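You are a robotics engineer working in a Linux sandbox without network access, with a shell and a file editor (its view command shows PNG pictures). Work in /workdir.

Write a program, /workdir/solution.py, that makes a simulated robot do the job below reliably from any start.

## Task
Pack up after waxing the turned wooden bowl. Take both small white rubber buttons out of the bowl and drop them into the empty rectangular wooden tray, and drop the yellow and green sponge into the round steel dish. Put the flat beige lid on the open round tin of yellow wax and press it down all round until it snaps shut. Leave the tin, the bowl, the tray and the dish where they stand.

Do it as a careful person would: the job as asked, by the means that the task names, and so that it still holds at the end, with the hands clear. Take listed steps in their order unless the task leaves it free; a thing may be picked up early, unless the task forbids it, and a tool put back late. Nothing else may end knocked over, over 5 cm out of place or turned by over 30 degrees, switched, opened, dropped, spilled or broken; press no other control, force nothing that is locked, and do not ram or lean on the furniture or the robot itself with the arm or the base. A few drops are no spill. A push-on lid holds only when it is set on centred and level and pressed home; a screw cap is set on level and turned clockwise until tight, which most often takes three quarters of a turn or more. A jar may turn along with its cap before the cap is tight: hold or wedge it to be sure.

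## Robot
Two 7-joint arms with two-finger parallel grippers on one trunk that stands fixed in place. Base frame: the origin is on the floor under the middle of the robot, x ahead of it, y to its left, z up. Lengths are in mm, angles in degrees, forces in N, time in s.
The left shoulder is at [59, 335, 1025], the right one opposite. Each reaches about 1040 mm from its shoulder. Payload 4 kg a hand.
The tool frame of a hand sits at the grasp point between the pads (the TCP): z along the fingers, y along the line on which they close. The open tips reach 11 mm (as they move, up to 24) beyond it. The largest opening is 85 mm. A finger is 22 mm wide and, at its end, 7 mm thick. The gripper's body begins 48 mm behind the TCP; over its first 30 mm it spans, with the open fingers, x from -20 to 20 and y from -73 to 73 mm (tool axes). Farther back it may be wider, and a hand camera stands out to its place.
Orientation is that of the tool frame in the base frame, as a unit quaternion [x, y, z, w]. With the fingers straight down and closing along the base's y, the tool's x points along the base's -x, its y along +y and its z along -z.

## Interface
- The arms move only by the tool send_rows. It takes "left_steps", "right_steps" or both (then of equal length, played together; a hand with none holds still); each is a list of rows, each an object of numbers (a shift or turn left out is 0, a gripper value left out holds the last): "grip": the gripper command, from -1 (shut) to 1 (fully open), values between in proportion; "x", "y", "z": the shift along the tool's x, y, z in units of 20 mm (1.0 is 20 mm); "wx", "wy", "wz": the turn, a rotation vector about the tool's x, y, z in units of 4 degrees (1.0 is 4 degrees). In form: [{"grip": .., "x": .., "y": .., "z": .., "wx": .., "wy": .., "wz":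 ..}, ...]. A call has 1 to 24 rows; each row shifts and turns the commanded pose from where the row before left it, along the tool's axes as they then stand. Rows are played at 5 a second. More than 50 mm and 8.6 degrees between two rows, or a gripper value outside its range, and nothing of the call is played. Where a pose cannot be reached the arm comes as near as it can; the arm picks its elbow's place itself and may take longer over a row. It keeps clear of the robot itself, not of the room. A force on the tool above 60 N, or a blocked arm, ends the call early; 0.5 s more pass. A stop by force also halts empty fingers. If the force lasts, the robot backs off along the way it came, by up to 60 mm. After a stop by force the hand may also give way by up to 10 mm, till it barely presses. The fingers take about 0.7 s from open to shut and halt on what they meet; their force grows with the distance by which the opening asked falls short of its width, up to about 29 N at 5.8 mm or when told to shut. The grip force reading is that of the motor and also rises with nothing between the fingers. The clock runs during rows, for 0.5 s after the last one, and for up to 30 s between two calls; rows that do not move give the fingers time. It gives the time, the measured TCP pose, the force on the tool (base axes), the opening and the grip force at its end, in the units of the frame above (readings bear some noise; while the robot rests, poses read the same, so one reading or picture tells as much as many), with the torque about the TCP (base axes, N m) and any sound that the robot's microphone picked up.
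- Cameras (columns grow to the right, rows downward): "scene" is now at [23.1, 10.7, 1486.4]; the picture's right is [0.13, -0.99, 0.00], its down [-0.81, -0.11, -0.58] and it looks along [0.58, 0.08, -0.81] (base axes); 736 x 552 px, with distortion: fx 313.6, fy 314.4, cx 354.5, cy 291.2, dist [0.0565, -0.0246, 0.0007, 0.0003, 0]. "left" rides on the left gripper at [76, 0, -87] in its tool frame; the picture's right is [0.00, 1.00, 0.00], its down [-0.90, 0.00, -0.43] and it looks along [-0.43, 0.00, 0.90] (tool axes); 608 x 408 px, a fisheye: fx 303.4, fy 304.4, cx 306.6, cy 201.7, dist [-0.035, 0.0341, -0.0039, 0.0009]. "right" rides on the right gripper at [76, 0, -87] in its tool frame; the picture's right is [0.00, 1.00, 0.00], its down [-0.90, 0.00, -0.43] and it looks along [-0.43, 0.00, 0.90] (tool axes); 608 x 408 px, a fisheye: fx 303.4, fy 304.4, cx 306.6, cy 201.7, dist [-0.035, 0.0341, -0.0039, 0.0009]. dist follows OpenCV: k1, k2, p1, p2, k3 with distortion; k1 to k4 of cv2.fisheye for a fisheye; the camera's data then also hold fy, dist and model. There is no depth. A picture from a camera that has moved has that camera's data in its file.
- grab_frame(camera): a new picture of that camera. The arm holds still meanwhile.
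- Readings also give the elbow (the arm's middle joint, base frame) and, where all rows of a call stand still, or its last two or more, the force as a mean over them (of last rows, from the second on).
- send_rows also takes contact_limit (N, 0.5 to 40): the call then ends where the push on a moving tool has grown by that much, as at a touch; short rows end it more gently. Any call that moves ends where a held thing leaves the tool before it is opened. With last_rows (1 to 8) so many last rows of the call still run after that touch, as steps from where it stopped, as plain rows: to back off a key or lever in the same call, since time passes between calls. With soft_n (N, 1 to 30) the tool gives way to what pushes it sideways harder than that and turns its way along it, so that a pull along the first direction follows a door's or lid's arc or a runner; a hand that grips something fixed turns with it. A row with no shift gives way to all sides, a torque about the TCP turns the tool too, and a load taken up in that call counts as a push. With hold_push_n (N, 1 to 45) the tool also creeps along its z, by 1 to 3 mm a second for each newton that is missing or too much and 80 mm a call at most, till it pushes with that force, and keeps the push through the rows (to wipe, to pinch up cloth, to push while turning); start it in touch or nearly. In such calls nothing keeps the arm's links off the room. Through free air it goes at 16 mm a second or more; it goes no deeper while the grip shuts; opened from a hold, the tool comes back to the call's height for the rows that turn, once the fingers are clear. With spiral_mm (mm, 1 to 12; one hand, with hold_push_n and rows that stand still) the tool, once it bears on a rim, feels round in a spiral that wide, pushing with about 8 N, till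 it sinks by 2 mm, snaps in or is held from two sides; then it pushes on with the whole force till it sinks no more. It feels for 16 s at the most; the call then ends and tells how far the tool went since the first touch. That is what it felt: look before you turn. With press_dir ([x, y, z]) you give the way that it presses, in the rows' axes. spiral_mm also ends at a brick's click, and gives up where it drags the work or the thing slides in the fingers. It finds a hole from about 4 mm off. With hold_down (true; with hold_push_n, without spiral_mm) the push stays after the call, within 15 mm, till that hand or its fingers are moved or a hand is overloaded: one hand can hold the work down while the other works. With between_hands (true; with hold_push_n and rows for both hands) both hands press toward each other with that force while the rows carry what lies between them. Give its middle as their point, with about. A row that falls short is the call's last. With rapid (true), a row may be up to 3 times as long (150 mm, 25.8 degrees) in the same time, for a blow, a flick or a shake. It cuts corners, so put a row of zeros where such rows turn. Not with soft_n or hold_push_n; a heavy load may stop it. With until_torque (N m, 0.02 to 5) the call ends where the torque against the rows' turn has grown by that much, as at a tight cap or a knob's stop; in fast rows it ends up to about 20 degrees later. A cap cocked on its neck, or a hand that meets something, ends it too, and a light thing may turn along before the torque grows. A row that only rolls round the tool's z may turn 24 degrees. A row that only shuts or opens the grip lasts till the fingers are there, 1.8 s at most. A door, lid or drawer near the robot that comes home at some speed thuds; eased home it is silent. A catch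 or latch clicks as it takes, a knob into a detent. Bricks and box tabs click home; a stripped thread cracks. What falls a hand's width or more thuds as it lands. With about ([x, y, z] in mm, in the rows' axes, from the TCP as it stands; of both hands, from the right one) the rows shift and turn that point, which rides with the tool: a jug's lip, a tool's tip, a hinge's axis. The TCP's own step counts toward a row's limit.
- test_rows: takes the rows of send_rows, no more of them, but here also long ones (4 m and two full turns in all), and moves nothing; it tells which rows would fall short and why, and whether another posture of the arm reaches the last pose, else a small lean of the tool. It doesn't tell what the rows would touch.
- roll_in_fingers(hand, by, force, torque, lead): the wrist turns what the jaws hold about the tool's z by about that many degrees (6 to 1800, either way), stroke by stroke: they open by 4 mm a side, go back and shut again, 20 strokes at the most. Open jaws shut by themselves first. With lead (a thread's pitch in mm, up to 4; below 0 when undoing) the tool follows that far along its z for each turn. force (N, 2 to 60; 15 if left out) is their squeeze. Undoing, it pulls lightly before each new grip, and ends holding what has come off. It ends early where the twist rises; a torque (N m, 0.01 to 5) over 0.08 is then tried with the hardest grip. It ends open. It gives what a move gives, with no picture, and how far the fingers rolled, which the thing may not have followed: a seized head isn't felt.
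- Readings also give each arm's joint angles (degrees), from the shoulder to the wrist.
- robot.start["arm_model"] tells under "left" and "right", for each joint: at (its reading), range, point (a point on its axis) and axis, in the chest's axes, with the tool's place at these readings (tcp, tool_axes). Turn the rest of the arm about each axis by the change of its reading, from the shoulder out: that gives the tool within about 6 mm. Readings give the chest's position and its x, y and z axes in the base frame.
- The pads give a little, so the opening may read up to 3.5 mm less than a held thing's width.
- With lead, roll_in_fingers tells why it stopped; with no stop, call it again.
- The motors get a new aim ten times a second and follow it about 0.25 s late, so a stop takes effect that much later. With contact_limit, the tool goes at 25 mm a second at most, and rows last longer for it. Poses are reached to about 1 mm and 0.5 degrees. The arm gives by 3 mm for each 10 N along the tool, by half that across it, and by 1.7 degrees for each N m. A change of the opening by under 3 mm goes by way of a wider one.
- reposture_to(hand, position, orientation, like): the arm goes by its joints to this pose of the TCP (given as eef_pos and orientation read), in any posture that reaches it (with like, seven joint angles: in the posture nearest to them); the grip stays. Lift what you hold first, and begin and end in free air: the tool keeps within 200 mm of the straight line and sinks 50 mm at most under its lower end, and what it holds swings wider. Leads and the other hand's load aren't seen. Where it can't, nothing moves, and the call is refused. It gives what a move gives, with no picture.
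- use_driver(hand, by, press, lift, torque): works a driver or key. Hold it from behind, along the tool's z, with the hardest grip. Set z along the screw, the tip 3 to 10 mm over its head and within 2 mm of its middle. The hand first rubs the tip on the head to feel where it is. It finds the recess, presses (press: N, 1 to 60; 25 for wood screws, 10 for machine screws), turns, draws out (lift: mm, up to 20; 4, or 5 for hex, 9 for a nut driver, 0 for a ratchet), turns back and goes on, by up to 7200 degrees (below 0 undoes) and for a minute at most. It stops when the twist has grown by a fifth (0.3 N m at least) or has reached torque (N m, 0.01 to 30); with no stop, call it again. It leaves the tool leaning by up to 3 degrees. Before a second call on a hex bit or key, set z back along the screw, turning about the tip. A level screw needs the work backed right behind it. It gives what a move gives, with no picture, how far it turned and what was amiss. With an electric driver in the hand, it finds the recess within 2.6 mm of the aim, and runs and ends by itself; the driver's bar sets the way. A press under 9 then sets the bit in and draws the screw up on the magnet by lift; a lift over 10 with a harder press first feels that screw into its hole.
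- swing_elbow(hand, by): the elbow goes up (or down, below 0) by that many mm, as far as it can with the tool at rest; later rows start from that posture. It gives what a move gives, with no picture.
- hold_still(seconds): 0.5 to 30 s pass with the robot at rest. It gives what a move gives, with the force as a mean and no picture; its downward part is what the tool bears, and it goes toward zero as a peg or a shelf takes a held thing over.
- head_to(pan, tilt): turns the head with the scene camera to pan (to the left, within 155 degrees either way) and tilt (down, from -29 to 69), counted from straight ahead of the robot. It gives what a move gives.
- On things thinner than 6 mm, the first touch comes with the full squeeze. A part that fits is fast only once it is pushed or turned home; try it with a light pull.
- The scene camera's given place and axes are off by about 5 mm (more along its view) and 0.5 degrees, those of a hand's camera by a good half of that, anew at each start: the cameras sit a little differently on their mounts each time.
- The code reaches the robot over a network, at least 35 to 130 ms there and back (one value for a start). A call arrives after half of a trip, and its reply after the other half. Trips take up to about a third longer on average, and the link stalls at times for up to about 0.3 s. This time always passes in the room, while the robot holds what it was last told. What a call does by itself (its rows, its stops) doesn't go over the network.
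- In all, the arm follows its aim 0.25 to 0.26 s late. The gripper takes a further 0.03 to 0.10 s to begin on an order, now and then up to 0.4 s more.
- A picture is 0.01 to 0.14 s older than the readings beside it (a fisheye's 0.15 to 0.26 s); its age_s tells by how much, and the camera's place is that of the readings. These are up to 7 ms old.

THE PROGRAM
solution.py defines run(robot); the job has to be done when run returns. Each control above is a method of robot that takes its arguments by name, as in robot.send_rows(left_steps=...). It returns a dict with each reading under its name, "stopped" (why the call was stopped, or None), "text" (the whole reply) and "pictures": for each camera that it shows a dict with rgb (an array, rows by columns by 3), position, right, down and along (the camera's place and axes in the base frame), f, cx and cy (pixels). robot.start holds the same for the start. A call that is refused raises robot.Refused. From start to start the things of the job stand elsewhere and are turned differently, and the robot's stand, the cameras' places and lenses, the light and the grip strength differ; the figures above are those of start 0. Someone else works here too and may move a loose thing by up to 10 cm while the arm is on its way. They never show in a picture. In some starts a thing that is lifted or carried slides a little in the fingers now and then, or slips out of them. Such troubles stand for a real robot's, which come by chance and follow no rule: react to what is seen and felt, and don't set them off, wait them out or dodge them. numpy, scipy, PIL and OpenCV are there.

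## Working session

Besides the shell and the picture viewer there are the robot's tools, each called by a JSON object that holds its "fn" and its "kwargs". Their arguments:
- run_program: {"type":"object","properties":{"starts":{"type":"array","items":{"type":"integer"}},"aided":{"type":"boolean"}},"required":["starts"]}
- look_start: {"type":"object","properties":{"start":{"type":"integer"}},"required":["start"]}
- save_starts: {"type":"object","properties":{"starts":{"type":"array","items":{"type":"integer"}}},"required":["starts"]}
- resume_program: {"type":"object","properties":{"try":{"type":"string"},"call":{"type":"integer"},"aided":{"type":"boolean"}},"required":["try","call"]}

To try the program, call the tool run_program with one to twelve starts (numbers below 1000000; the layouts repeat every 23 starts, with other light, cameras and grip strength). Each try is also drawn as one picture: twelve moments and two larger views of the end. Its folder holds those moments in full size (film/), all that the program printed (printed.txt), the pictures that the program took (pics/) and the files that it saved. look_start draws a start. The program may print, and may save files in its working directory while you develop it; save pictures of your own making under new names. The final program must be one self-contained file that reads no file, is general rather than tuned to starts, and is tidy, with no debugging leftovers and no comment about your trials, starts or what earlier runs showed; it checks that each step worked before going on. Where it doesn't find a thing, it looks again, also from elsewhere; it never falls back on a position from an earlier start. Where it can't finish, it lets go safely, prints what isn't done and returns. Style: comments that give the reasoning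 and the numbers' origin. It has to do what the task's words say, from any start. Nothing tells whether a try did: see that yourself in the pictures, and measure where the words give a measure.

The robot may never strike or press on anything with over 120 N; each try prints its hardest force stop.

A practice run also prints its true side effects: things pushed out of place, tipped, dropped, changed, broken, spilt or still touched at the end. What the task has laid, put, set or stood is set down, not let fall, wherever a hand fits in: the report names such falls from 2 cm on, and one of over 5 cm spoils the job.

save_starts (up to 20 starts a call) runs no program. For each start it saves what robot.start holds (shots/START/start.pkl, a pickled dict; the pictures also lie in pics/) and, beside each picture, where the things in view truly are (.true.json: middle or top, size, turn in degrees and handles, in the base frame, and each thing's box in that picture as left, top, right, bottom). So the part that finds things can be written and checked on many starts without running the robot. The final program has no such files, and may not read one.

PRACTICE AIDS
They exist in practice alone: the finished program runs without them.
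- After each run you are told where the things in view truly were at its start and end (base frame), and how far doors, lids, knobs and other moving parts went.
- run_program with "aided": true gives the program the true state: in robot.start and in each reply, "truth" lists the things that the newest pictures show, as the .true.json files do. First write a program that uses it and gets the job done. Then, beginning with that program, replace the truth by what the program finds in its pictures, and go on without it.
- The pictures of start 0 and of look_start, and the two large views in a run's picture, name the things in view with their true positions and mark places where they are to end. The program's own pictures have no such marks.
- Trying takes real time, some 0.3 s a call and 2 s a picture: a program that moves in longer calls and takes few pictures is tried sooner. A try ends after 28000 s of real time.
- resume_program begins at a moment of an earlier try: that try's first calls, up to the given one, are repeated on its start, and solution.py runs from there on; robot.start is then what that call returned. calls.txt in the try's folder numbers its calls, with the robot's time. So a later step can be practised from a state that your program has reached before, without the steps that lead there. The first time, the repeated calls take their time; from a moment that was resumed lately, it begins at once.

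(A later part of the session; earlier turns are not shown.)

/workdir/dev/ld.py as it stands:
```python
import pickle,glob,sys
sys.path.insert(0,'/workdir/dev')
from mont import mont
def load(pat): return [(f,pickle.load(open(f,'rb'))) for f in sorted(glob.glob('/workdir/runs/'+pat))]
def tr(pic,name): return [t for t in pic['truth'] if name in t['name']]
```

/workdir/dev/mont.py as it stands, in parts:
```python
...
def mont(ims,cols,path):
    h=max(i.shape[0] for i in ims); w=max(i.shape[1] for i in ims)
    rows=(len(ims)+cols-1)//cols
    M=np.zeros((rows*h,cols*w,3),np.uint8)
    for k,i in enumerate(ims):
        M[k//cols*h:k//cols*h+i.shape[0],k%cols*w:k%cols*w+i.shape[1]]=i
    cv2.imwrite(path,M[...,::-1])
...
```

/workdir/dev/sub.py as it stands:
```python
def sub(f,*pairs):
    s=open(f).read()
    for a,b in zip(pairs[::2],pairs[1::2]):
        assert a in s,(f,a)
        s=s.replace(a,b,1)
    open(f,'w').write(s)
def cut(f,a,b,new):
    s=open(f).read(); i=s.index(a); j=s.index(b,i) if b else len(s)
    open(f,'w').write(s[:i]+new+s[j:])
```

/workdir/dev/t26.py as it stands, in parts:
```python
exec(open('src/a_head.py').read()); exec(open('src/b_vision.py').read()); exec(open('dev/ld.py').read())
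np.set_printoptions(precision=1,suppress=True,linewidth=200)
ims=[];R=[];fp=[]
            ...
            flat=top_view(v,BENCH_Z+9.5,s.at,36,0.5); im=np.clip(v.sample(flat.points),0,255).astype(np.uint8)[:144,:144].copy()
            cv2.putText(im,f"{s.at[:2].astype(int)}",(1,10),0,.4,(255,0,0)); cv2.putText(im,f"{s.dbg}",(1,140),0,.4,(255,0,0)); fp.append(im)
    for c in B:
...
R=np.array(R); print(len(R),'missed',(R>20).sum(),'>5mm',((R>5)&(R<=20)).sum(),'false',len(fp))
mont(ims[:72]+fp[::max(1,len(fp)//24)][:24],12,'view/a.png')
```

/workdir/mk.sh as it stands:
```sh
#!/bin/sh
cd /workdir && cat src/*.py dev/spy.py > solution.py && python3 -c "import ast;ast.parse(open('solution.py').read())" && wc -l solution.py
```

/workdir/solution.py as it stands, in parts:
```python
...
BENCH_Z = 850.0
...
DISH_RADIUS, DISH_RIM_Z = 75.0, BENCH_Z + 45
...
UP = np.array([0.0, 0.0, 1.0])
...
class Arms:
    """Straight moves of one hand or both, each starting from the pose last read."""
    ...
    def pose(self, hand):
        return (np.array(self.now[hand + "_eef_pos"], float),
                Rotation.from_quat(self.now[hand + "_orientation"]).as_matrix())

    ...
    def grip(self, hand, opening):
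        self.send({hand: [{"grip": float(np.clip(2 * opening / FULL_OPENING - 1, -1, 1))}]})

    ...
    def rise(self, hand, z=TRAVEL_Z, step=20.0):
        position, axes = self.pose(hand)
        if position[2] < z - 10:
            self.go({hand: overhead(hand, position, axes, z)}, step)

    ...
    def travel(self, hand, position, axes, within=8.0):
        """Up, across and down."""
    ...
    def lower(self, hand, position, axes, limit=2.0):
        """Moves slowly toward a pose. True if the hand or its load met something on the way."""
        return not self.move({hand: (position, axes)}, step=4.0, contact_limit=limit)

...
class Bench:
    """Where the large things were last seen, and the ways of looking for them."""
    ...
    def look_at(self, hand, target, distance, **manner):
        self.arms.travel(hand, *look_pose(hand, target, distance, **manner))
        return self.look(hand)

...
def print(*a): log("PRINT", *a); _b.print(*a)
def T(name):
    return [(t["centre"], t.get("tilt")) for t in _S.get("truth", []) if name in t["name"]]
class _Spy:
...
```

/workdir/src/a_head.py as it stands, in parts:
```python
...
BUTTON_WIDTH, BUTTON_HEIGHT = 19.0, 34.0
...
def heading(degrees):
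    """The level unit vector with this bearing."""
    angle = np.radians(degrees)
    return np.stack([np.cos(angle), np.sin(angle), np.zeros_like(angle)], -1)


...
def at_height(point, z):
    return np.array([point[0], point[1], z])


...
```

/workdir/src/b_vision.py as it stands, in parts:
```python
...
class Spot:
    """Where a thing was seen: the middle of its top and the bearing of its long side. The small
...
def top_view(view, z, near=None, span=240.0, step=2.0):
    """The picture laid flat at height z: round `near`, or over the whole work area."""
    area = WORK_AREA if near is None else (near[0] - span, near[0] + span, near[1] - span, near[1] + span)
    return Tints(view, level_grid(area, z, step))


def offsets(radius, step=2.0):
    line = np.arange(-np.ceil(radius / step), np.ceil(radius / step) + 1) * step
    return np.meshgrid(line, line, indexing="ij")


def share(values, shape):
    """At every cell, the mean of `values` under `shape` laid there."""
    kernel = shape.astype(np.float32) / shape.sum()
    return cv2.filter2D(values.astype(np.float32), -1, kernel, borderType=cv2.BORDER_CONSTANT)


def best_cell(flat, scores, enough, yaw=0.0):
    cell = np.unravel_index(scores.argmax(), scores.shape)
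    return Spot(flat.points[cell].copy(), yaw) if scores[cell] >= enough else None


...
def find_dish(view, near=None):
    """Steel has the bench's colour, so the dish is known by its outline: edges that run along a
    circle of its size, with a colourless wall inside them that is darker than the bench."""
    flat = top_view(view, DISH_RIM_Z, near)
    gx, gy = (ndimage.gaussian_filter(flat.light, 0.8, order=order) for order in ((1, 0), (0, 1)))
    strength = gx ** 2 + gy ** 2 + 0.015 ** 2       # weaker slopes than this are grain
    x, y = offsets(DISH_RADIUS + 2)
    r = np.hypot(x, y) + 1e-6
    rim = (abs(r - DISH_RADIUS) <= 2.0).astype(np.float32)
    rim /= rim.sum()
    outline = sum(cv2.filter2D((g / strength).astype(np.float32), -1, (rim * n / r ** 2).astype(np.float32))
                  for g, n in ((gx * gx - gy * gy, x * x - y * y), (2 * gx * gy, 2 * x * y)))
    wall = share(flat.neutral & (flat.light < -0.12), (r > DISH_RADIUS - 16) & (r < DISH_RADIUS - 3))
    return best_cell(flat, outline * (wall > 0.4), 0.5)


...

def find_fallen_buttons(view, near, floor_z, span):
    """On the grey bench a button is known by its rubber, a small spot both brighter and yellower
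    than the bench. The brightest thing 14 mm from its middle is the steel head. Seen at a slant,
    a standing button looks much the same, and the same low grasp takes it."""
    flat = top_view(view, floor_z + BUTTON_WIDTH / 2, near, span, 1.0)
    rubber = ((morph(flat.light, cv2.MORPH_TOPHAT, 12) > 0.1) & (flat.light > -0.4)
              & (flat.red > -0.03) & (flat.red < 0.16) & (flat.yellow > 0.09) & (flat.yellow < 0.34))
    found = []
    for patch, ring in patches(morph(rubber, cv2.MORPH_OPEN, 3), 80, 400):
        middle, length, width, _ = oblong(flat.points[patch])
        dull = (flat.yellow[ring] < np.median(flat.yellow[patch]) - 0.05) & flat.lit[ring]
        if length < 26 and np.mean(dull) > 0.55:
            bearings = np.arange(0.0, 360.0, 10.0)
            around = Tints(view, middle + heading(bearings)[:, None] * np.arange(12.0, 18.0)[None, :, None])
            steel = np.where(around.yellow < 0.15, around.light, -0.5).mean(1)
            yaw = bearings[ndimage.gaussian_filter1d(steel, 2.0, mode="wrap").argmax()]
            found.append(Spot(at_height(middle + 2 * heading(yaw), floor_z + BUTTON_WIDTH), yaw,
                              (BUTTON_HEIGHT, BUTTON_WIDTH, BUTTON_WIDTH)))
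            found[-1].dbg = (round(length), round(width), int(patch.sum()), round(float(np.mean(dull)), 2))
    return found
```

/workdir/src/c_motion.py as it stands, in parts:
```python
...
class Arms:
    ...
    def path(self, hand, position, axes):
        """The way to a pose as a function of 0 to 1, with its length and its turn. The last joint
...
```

View /workdir/view/a.png

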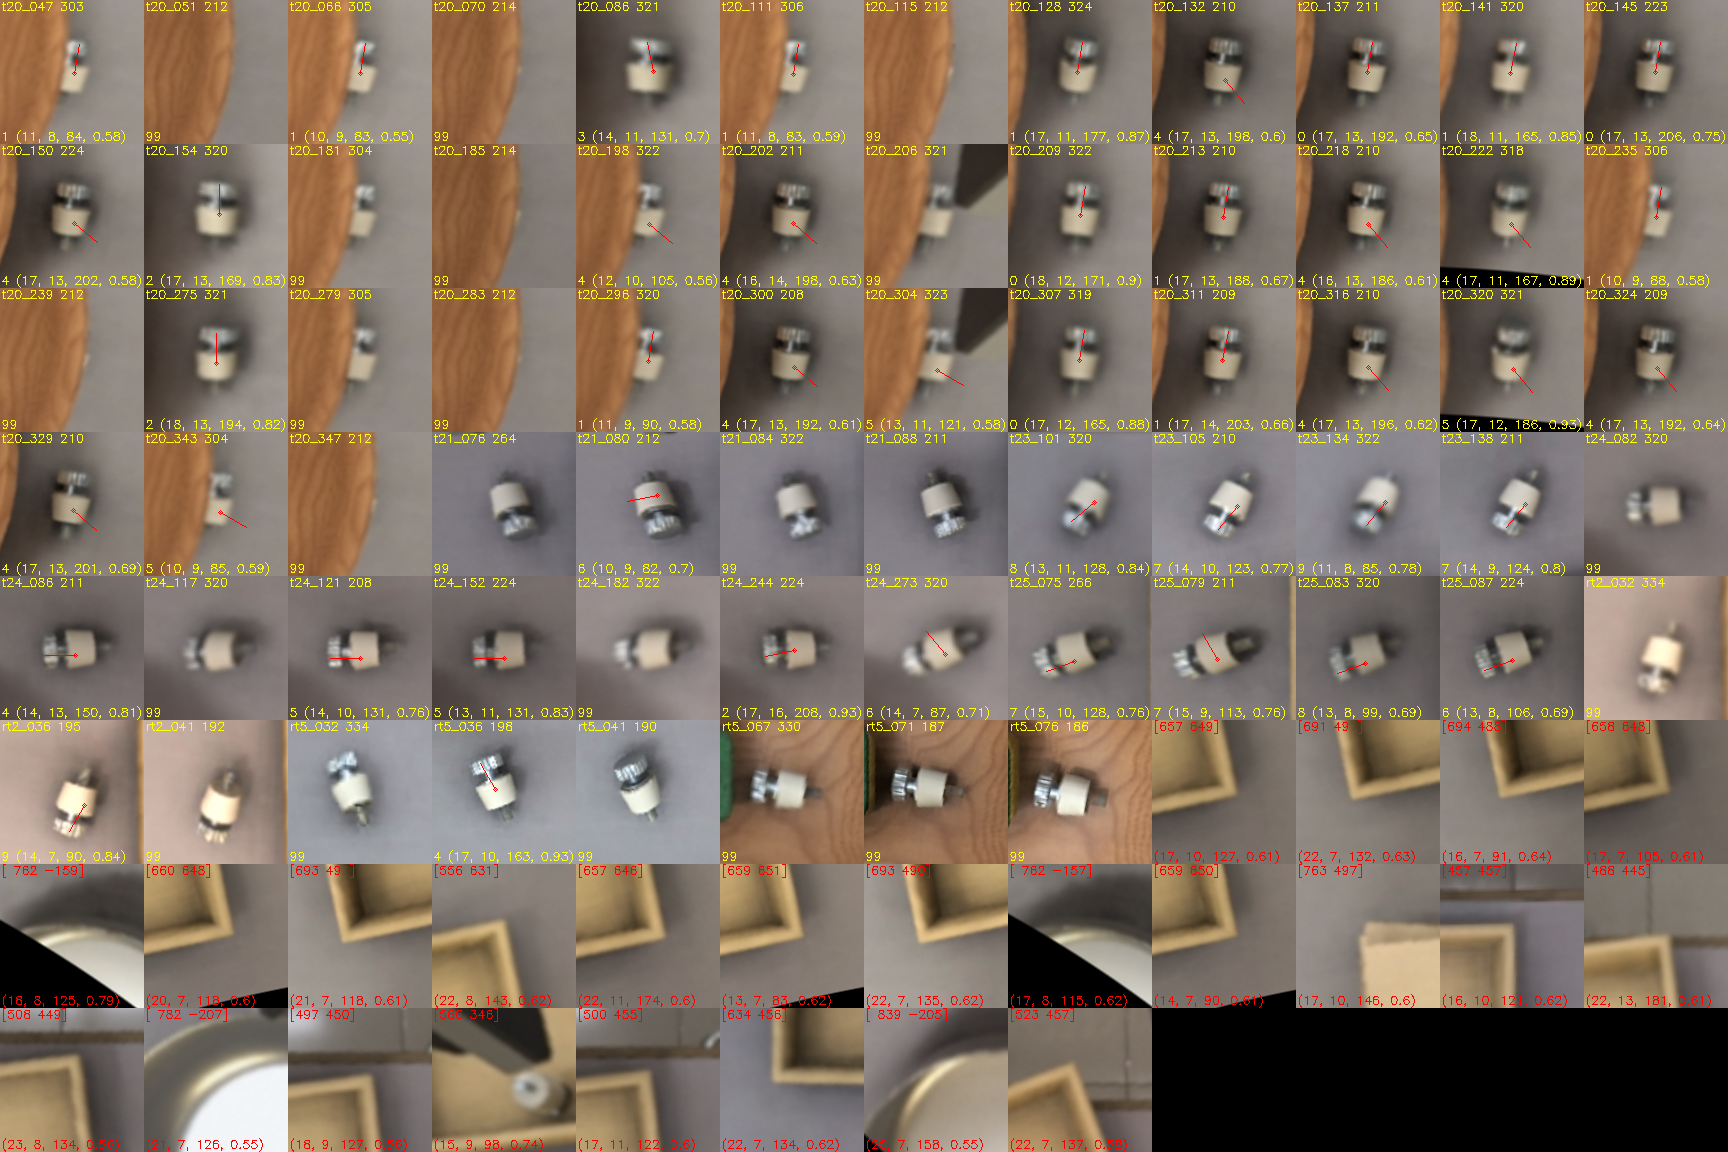

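```bash
cd /workdir; cat > dev/p33.py <<'E'
import sys; sys.path.insert(0,'dev')
from sub import *
cut('src/b_vision.py','def find_fallen_buttons(',None,'''def find_fallen_buttons(view, near, floor_z, span):
    """On the grey bench a button is known by its pattern, at any bearing: 14 mm of bright rubber,
    a dark gap, and 8 mm of steel head. Gives the best match, if it is good enough."""
    flat = top_view(view, floor_z + BUTTON_WIDTH / 2, near, span, 1.0)
    light = np.clip(flat.light, -0.8, 0.6)
    x, y = offsets(28, 1.0)
    pale = share(flat.lit & (abs(flat.red - 0.03) < 0.12) & (abs(flat.yellow - 0.1) < 0.18), np.hypot(x, y) < 7) > 0.9
    best = None
    for yaw in np.arange(0.0, 360.0, 15.0):
        c, s, _ = heading(yaw)
        along, across = c * x + s * y, abs(c * y - s * x)
        window = (along > -12) & (along < 23) & (across < 14)
        pattern = (1.0 * ((abs(along) < 7) & (across < 9)) + 0.8 * ((abs(along - 15) < 4) & (across < 7.5))
                   - 0.3 * ((abs(along - 9) < 2) & (across > 3) & (across < 9)))
        pattern = window * (pattern - pattern[window].mean()) / pattern[window].std() / window.sum()
        spread = np.sqrt(share(light ** 2, window) - share(light, window) ** 2 + 0.06 ** 2)
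        scores = pale * cv2.filter2D(light, -1, pattern.astype(np.float32)) / spread
        if best is None or scores.max() > best[0].max():
            best = scores, yaw
    spot = best_cell(flat, best[0], 0.4, best[1])
    if spot is None:
        return []
    r = [Spot(at_height(spot.at + 2 * heading(spot.yaw), floor_z + BUTTON_WIDTH), spot.yaw,
                 (BUTTON_HEIGHT, BUTTON_WIDTH, BUTTON_WIDTH))]
    r[0].dbg = round(float(best[0].max()), 2)
    return r
''')
sub('dev/t26.py',"fp.append(im)","fp.append((s.dbg,im))","mont(ims[:72]+fp[::max(1,len(fp)//24)][:24]","fp.sort(key=lambda a:-a[0]); fp=[a[1] for a in fp]\nmont(ims[:72]+fp[:24]")
E
python3 dev/p33.py; time python3 dev/t26.py '030*/snap*left.pkl' '01[12]*/snap*left.pkl'
```

```text
68 missed 7 >5mm 9 false 226
real	7m11.863s
user	7m1.669s
sys	0m6.939s
```

View /workdir/view/a.png

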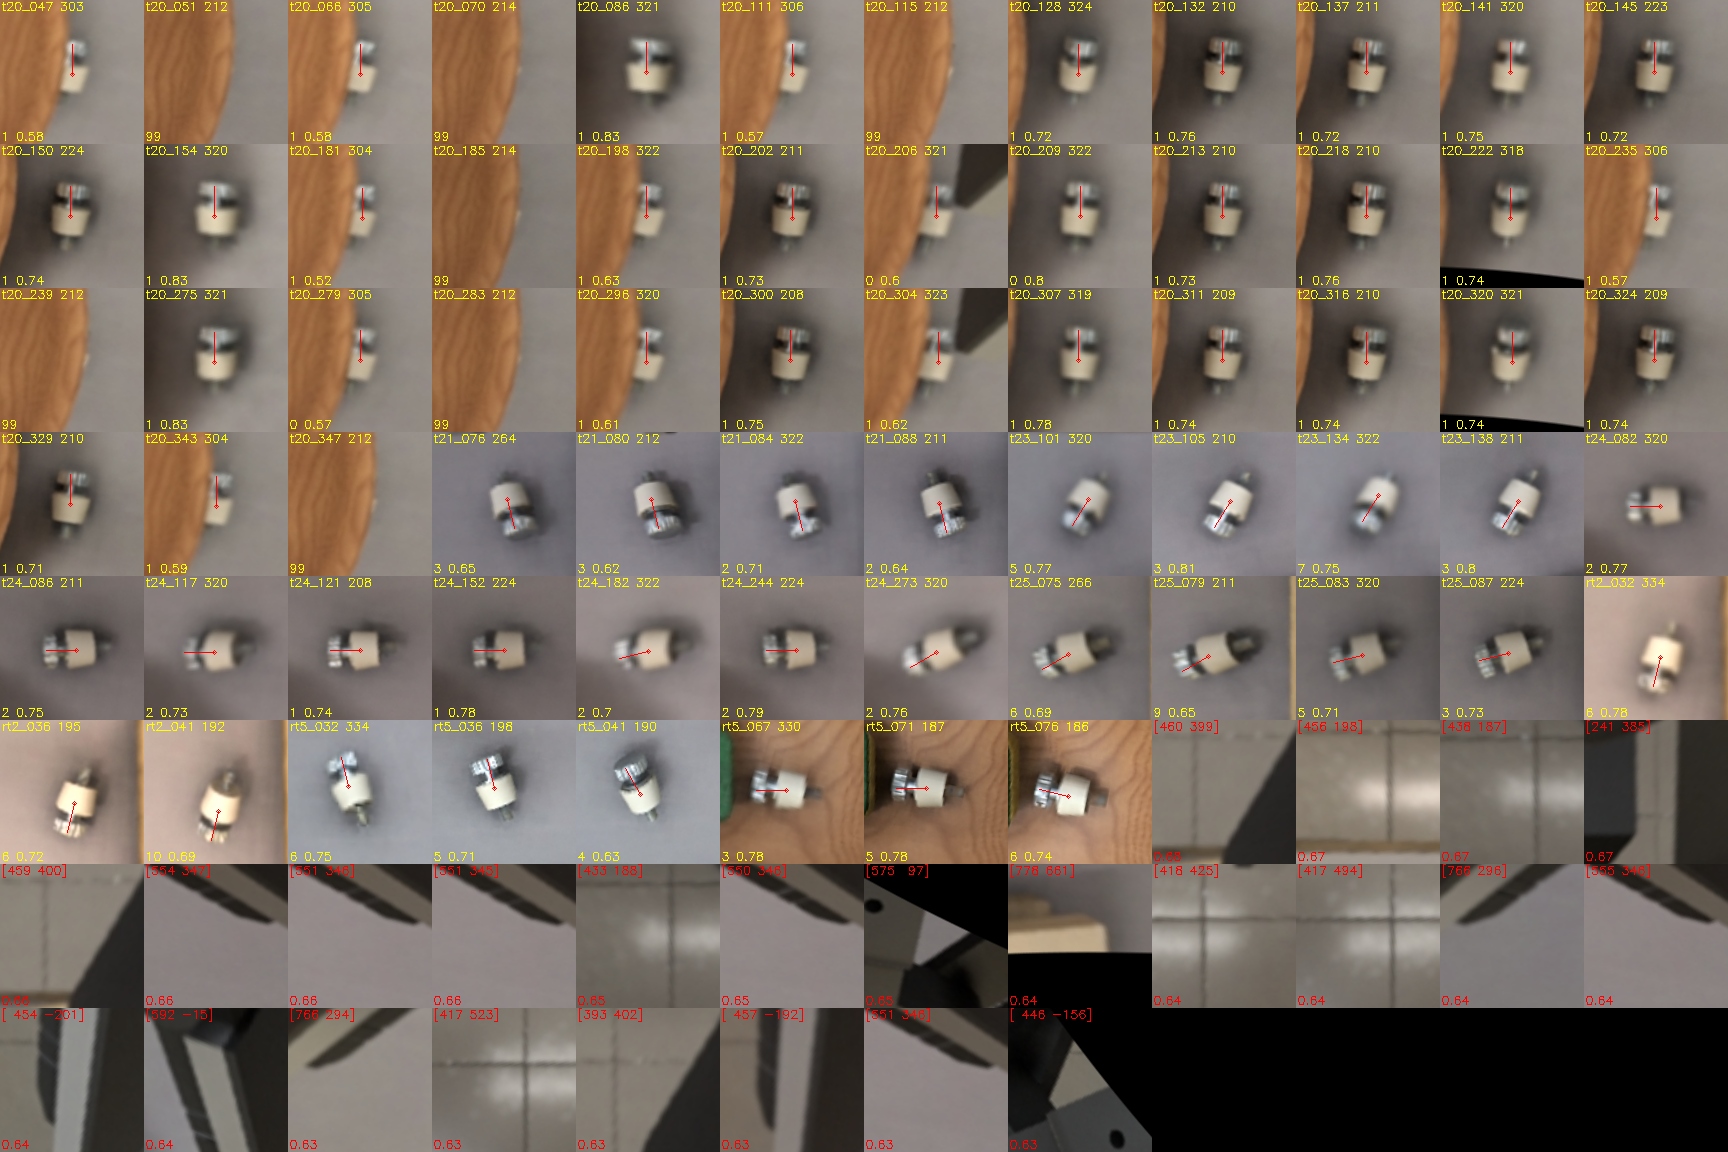

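```bash
cd /workdir; cat > dev/p34.py <<'E'
import sys; sys.path.insert(0,'dev')
from sub import *
cut('src/b_vision.py','def find_fallen_buttons(',None,'''def find_fallen_buttons(view, near, floor_z, span):
    """On the grey bench a button is known by its pattern, at any bearing: 14 mm of bright rubber,
    a dark gap, and 8 mm of steel head. Buttons correlate with it by 0.6 to 0.85."""
    flat = top_view(view, floor_z + BUTTON_WIDTH / 2, near, span, 1.0)
    light = np.clip(flat.light, -0.8, 0.6)
    x, y = offsets(28, 1.0)
    yaws, scores = np.arange(0.0, 360.0, 15.0), []
    for c, s, _ in heading(yaws):
        along, across = c * x + s * y, abs(c * y - s * x)
        window = (along > -12) & (along < 23) & (across < 14)
        pattern = (1.0 * ((abs(along) < 7) & (across < 9)) + 0.8 * ((abs(along - 15) < 4) & (across < 7.5))
                   - 0.3 * ((abs(along - 9) < 2) & (across > 3) & (across < 9)))
        pattern = window * (pattern - pattern[window].mean()) / pattern[window].std() / window.sum()
        spread = np.sqrt(share(light ** 2, window) - share(light, window) ** 2 + 0.06 ** 2)     # 0.06 is grain
        scores.append(weigh(light, pattern) / spread)
    pale = flat.lit & (abs(flat.red - 0.03) < 0.12) & (abs(flat.yellow - 0.1) < 0.18)
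    clear_of_fingers = share(flat.light < -1.4, np.hypot(x, y) < 18) < 0.1
    best = np.max(scores, axis=0) * (share(pale, np.hypot(x, y) < 7) > 0.9) * clear_of_fingers
    found = []
    for i, j in np.argwhere((best > 0.5) & (best == ndimage.maximum_filter(best, 31))):
        yaw = yaws[np.argmax([score[i, j] for score in scores])]
        found.append(Spot(at_height(flat.points[i, j] + 2 * heading(yaw), floor_z + BUTTON_WIDTH), yaw,
                          (BUTTON_HEIGHT, BUTTON_WIDTH, BUTTON_WIDTH)))
        found[-1].dbg = round(float(best[i, j]), 2)
    return found
''')
cut('src/b_vision.py','def share(values','def best_cell','''def weigh(values, weights):
    """At every cell, the sum of `values` by the `weights` laid there."""
    return cv2.filter2D(values.astype(np.float32), -1, weights.astype(np.float32), borderType=cv2.BORDER_CONSTANT)


def share(values, shape):
    return weigh(values, shape / shape.sum())


''')
sub('src/b_vision.py','''    rim = (abs(r - DISH_RADIUS) <= 2.0).astype(np.float32)
    rim /= rim.sum()
    outline = sum(cv2.filter2D((g / strength).astype(np.float32), -1, (rim * n / r ** 2).astype(np.float32))
''','''    rim = abs(r - DISH_RADIUS) <= 2.0
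    outline = sum(weigh(g / strength, rim * n / r ** 2 / rim.sum())
''')
E
python3 dev/p34.py; ./mk.sh; cat >> solution.py <<'E'

def run(robot):
    robot = _Spy(robot); arms = Arms(robot); bench = Bench(arms)
    p, a = arms.pose("left")
    up = a.T @ UP
    arms.travel("left", np.array([640.0, 300.0, 930.0]), a)
    arms.lower("left", np.array([640.0, 300.0, 860.0]), a)
    arms.grip("left", 50); arms.rise("left"); arms.grip("left", 85)
    t = np.array([640.0, 300.0, 860.0])
    for d, m in ((200, dict(aim=None)), (200, dict(spin=70., aim=0.)), (200, dict(spin=-70., aim=0.)), (200, dict(spin=70., aim=-8., lean=0.)), (200, dict(spin=-70., aim=-8., lean=0.)), (200, dict(lean=50.)), (330, dict(aim=None)), (330, dict(lean=45.)), (330, dict(lean=0., aim=0.))):
        v = bench.look_at("left", t, d, **m)
        print(d, m, [(s.at, s.yaw, s.dbg) for s in find_fallen_buttons(v, t, BENCH_Z, 100.)], T("gripping")[0])
E
```

```text
1372 solution.py
```

{"fn": "resume_program", "kwargs": {"try": "030_start20", "call": 38, "aided": true}}

```text
start 20: the program ran to its end; ended at 141 s after 46 calls; force stops 0; side effects: none; picture: runs/031_start20/film.png
truly, at the start (base frame, mm): tin of beeswax polish middle [617.0, -145.0, 927.0], turned 110.0 degrees; rubber gripping button middle [728.0, 130.0, 874.0], turned -90.0 degrees; button tray middle [622.0, 559.0, 863.0], turned -78.0 degrees; rubber gripping button middle [772.0, 130.0, 874.0], turned -90.0 degrees; waxing sponge middle [750.0, 82.0, 870.0]; steel parts dish middle [824.0, -152.0, 873.0], turned 168.0 degrees; cherry bowl blank middle [630.0, -150.0, 882.0], turned -90.0 degrees; turned cherry bowl middle [750.0, 100.0, 882.0], turned -90.0 degrees
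truly, at the end (base frame, mm): tin of beeswax polish middle [617.0, -145.0, 927.0], turned 110.0 degrees; rubber gripping button middle [642.0, 297.0, 867.0], turned -90.0 degrees; button tray middle [622.0, 559.0, 863.0], turned -78.0 degrees; rubber gripping button middle [772.0, 130.0, 874.0], turned -90.0 degrees; waxing sponge middle [750.0, 82.0, 870.0]; steel parts dish middle [824.0, -152.0, 873.0], turned 168.0 degrees; turned cherry bowl middle [750.0, 100.0, 882.0], turned -90.0 degrees; sanding block middle [935.0, 350.0, 865.0], turned -86.0 degrees; undrilled plywood strip middle [786.0, 578.0, 888.0], turned -85.0 degrees; undrilled plywood strip middle [784.0, 574.0, 873.0], turned -93.0 degrees; undrilled plywood strip middle [782.0, 570.0, 858.0], turned -88.0 degrees; third plywood jaw middle [959.0, 85.0, 935.0], slid to 0.0 (shut 0.0, open 18.0); drilled plywood strip middle [600.0, -600.0, 858.0], turned -90.0 degrees; drill stop button middle [889.0, 610.0, 1274.0], slid to -0.0 (shut 0.0, open 3.0); pronged t-nut middle [1066.0, 142.0, 950.0], turned -25.0 degrees; tool drawer middle [679.0, 50.0, 719.0], slid to 0.0 (shut 0.0, open 330.0)
truly, parts that move: tool drawer slides from 0 (shut) to 330 (open) mm: 0 at the start, 0 to 0 on the way, 0 at the end; third plywood jaw slides from 0 (shut) to 18 (open) mm: 0 at the start, 0 to 0 on the way, 0 at the end; fourth plywood jaw slides from 0 (shut) to 18 (open) mm: -0 at the start, -0 to -0 on the way, -0 at the end; second plywood jaw slides from 0 (shut) to 18 (open) mm: 0 at the start, 0 to 0 on the way, 0 at the end; first plywood jaw slides from 0 (shut) to 18 (open) mm: 0 at the start, 0 to 0 on the way, 0 at the end; fixings drawer slides from 0 (shut) to 330 (open) mm: 0 at the start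, 0 to 0 on the way, 0 at the end; drill spindle turns from 0 (shut) to 360 (open) degrees: 0 at the start, 0 to 0 on the way, 0 at the end; drill feed lever turns from 0 (shut) to 136 (open) degrees: -0 at the start, -0 to -0 on the way, -0 at the end
200 {'aim': None} [(array([644. , 292.3, 869. ]), np.float64(300.0), 0.58)] ([642.0, 297.0, 867.0], 0)
200 {'spin': 70.0, 'aim': 0.0} [(array([642., 284., 869.]), np.float64(180.0), 0.63)] ([642.0, 297.0, 867.0], 0)
200 {'spin': -70.0, 'aim': 0.0} [] ([642.0, 297.0, 867.0], 0)
200 {'spin': 70.0, 'aim': -8.0, 'lean': 0.0} [(array([634.3, 280. , 869. ]), np.float64(150.0), 0.59)] ([642.0, 297.0, 867.0], 0)
200 {'spin': -70.0, 'aim': -8.0, 'lean': 0.0} [(array([638.4, 312.4, 869. ]), np.float64(45.0), 0.53)] ([642.0, 297.0, 867.0], 0)
200 {'lean': 50.0} [(array([661., 296., 869.]), np.float64(90.0), 0.52)] ([642.0, 297.0, 867.0], 0)
330 {'aim': None} [(array([644. , 297.7, 869. ]), np.float64(60.0), 0.62)] ([642.0, 297.0, 867.0], 0)
330 {'lean': 45.0} [(array([656.5, 295.9, 869. ]), np.float64(105.0), 0.54)] ([642.0, 297.0, 867.0], 0)
330 {'lean': 0.0, 'aim': 0.0} [(array([635., 296., 869.]), np.float64(0.0), 0.64)] ([642.0, 297.0, 867.0], 0)
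```

```bash
cd /workdir; python3 dev/t26.py '031*/snap*left.pkl'
```

```text
7 missed 1 >5mm 5 false 6
```

View /workdir/view/a.png

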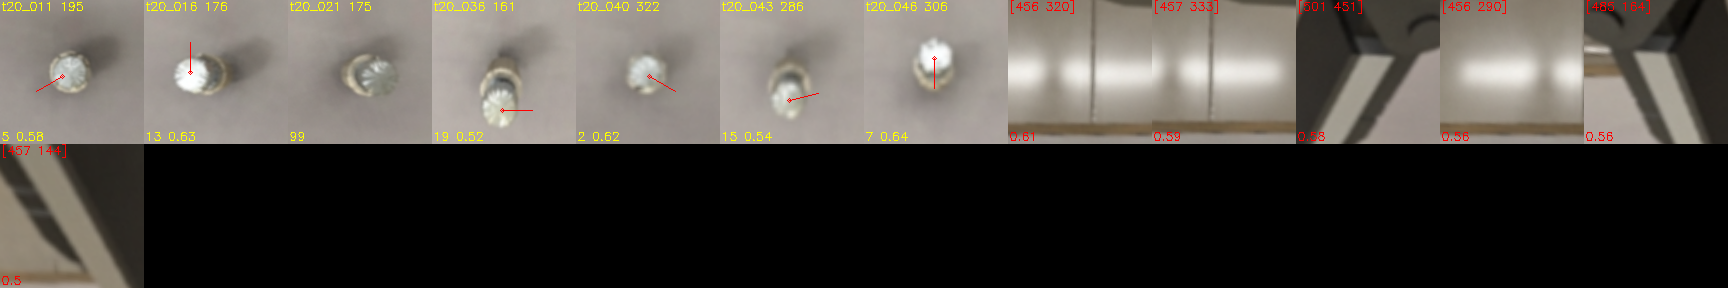

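```bash
cd /workdir; for s in 20 21 22 23 24 25; do echo == $s; sed -n '/INJECT lid/,$p' runs/030_start$s/log.txt | grep -E "INJECT|line|inspect|PRINT|STOP|NOTE|MOVED tin|\] tin" | cut -c1-185 | head -12; done; grep -h "INJECT sp" -A4 runs/030*/log.txt | grep -E "INJ|plan|PRINT.*(Not|fingers)" | cut -c1-150
```

```text
== 20
[613#501] INJECT lid 0.94 [ 614.7 -157.1 1020.1]
[614#502] PRINT Trying again with the lid: injected slip.
[642#517] inspect [ 620.6 -144.5  942. ] (([ 615.6, -146.1,  935.3]), ([-0.1,  0.9])) [([617, -145, 927], 0), ([580, -341, 855], 0)]
[646#521] tin [ 616.6 -144.5  939. ] [ 616.5 -144.6  939. ] [([617, -145, 927], 0)]
[665#533] line 120.0 lid [ 580. -340.  850.] [ 580.3 -340.7  860. ] [([580, -341, 855], 0)]
[717#571] inspect [ 614.5 -144.6  942. ] (([ 615. , -144. ,  942.5]), ([ 0.1, -0.3])) [([616, -145, 927], 0), ([616, -145, 937], 0)]
[722#573] NOTE 573 heard: snap
[772#605] inspect [ 612.5 -144.6  942. ] (([ 614.1, -145.5,  941.3]), ([ 0. , -0.4])) [([615, -146, 927], 0), ([615, -146, 936], 0)]
== 21
[358#251] INJECT lid -0.12 [ 529.3 -289.   884.3]
[358#252] PRINT Trying again with the lid: injected slip.
[379#265] inspect [559.4 -97.8 942. ] (([ 556. , -101. ,  935.8]), ([-0. ,  1.3])) [([555, -100, 927], 0), ([530, -289, 855], 0)]
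[382#269] tin [555.4 -99.8 939. ] [555.4 -99.7 939. ] [([555, -100, 927], 0)]
[402#280] STOP 280 stopped in row 1 (left hand): the arm was blocked (hand on the other arm); the commanded pose is now the measured one
[402#280] PRINT Trying again with the lid: a move ended early: stopped in row 1 (left hand): the arm was blocked (hand on the other arm); the commanded pose is now the measured one.
[418#289] inspect [ 557.4 -101.7  942. ] (([ 555.4, -101. ,  935.9]), ([-0.2,  1.4])) [([555, -100, 927], 0), ([530, -289, 855], 0)]
[421#293] tin [555.4 -99.7 939. ] [555.6 -99.8 939. ] [([555, -100, 927], 0)]
[442#305] line 145.0 lid [ 530. -288.  850.] [ 530.5 -288.6  860. ] [([530, -289, 855], 0)]
[501#351] inspect [555.6 -99.8 942. ] (([ 555. , -100. ,  945.3]), ([1.1, 3.3])) [([554, -100, 927], 0), ([554, -101, 940], 5)]
[515#363] MOVED tin of beeswax polish [ 554. -100.  927.] -> [556. -95. 927.] since 500.7 hands [781, 74]
[515#363] inspect [557.6 -93.8 942. ] (([556.6, -94. , 942.7]), ([ 0.4, -0.3])) [([556, -95, 927], 0), ([556, -95, 937], 0)]
== 22
[558#466] INJECT lid 0.02 [ 580.2 -338.1 1017.9]
[559#467] PRINT Trying again with the lid: injected slip.
[560#468] NOTE 468 heard: thud
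[574#477] inspect [ 625.5 -136.5  942. ] (([ 620.3, -137.8,  934.2]), ([-0.4,  0.5])) [([622, -135, 927], 0), ([580, -331, 855], 0)]
[577#481] tin [ 621.5 -136.5  939. ] [ 621.4 -136.5  939. ] [([622, -135, 927], 0)]
[597#493] line 120.0 lid [ 580. -332.  850.] [ 580.2 -332.2  860. ] [([580, -331, 855], 0)]
[654#539] inspect [ 619.4 -134.5  942. ] (([ 619.2, -135. ,  942.6]), ([ 0.5, -0.2])) [([620, -134, 927], 0), ([620, -134, 937], 0)]
[659#541] NOTE 541 heard: snap
[707#573] inspect [ 623.4 -136.5  942. ] (([ 621.3, -136.6,  941.5]), ([ 0.1, -0.2])) [([622, -135, 927], 0), ([622, -135, 936], 0)]
== 23
[423#306] INJECT lid 0.75 [ 569.5 -142.2 1019.2]
[424#307] PRINT Trying again with the lid: injected slip.
[452#322] inspect [585.  -91.7 942. ] (([583.3, -93.2, 935.9]), ([-0.3,  1.4])) [([582, -93, 927], 0), ([529, -289, 855], 0)]
[455#326] tin [583.  -91.7 939. ] [582.7 -91.8 939. ] [([582, -93, 927], 0)]
[475#338] line 120.0 lid [ 530. -288.  850.] [ 529.6 -287.9  860. ] [([529, -289, 855], 0)]
[515#370] STOP 370 stopped in row 4 (right hand): the held thing left the tool; the commanded pose is now the measured one
[530#378] inspect [582.7 -89.8 942. ] (([582. , -90.3, 942.7]), ([-0. , -0.5])) [([581, -92, 927], 0), ([581, -92, 937], 0)]
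[535#380] NOTE 380 heard: snap
[584#412] inspect [580.7 -89.8 942. ] (([581.1, -90.2, 941.4]), ([-0.2, -0.6])) [([580, -92, 927], 0), ([580, -92, 936], 0)]
== 24
[548#408] INJECT lid 0.19 [ 634.5 -303.7 1018.1]
[549#409] PRINT Trying again with the lid: injected slip.
[574#424] inspect [ 663.1 -150.2  942. ] (([ 658. , -151.5,  934.1]), ([-0. ,  0.5])) [([659, -151, 927], 0), ([630, -339, 855], 0)]
[578#428] tin [ 659.1 -150.2  939. ] [ 658.7 -150.2  939. ] [([659, -151, 927], 0)]
[597#440] line 120.0 lid [ 630. -338.  850.] [ 630.8 -338.5  860. ] [([630, -339, 855], 0)]
[644#479] STOP 479 stopped in row 4 (right hand): the held thing left the tool; the commanded pose is now the measured one
[659#487] inspect [ 658.7 -148.2  942. ] (([ 656.8, -148.6,  944.7]), ([4. , 1.8])) [([657, -149, 927], 0), ([657, -150, 940], 6)]
[671#498] MOVED tin of beeswax polish [ 657. -149.  927.] -> [ 662. -147.  927.] since 659.2 hands [859, 75]
[671#498] inspect [ 662.7 -146.2  942. ] (([ 662. , -146.2,  942.2]), ([0.3, 0.1])) [([662, -147, 927], 0), ([662, -147, 937], 0)]
[676#500] NOTE 500 heard: snap
[727#532] inspect [ 666.7 -146.2  942. ] (([ 664.8, -147.6,  941.1]), ([0.1, 0.4])) [([665, -148, 927], 0), ([665, -148, 936], 0)]
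== 25
[354#251] INJECT lid 0.93 [ 639.4 -163.  1020.2]
[355#252] PRINT Trying again with the lid: injected slip.
[383#267] inspect [ 648.3 -148.4  942. ] (([ 643.8, -149.9,  935.3]), ([-1.1,  1.5])) [([645, -148, 927], 0), ([579, -339, 855], 0)]
[386#271] tin [ 644.3 -148.4  939. ] [ 644.3 -148.4  939. ] [([645, -148, 927], 0)]
[406#283] line 120.0 lid [ 578. -340.  850.] [ 579.2 -339.9  860. ] [([579, -339, 855], 0)]
[451#322] STOP 322 stopped in row 4 (right hand): the held thing left the tool; the commanded pose is now the measured one
[466#330] inspect [ 642.3 -148.4  942. ] (([ 642.4, -146.8,  944.5]), ([ 2.4, -4.8])) [([644, -148, 927], 0), ([644, -147, 940], 5)]
[481#341] inspect [ 644.3 -150.4  942. ] (([ 644.3, -149.8,  942.5]), ([-0.2, -0.7])) [([645, -150, 927], 0), ([645, -150, 937], 0)]
[486#343] NOTE 343 heard: snap
[535#375] inspect [ 646.3 -150.4  942. ] (([ 644. , -150.4,  940.9]), ([-0.3, -0.7])) [([645, -151, 927], 0), ([645, -151, 936], 0)]
[505#418] INJECT sponge 0.58 [ 744.8  -67.2 1022.3]
[531#444] plan [733.7 -78.4 879.5] (0.7690172977725389, ([10. ,  0.1,  0. ])) 72.0 [735.7 -78.4 876. ] (54, 40, 26.0) [([769, 223, 859], 83), ([-554, 
[250#169] INJECT sponge 0.58 [ 708.9  -28.2 1026.4]
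[276#195] plan [700.4 -28.3 882.7] (55.28837677954032, ([13.2, -9.1,  0. ])) 58.0 [703.6 -30.5 876. ] (54, 40, 26.0) [([574, 399, 864], 83), ([542, 40
[468#398] INJECT sponge 0.17 [ 737.1   31.6 1003.4]
[476#407] plan [762.3  90.6 889.6] (51.34423531810834, ([18.7, 23.4,  0. ])) 58.0 [766.7  96.1 883. ] (54, 40, 26.0) [([590, 372, 872], 180), ([33, 27
[305#218] INJECT sponge 0.73 [ 699.5  -64.8 1032.2]
[329#244] plan [638.3   0.7 873.9] (40.09245302113697, ([0., 0., 0.])) 72.0 [638.3   0.7 876. ] (54, 40, 26.0) [([572, 523, 864], 83), ([582, 565, 864
[439#324] INJECT sponge 0.85 [ 801.1 -136.8 1029.3]
[465#350] plan [ 774.6 -146.7  883.3] (-5.750096238070313, ([ 6.4, 15.5,  0. ])) 72.0 [ 775.9 -143.5  890. ] (54, 26, 40.0) [([640, 340, 864], 83), ([
[244#167] INJECT sponge 0.54 [ 741.1  -37.2 1020.9]
[268#193] plan [740.9 -27.4 882.5] (94.19393464431762, ([16. ,  1.2,  0. ])) 72.0 [744.2 -27.2 890. ] (54, 26, 40.0) [([648, 435, 864], 83), ([620, 36
```

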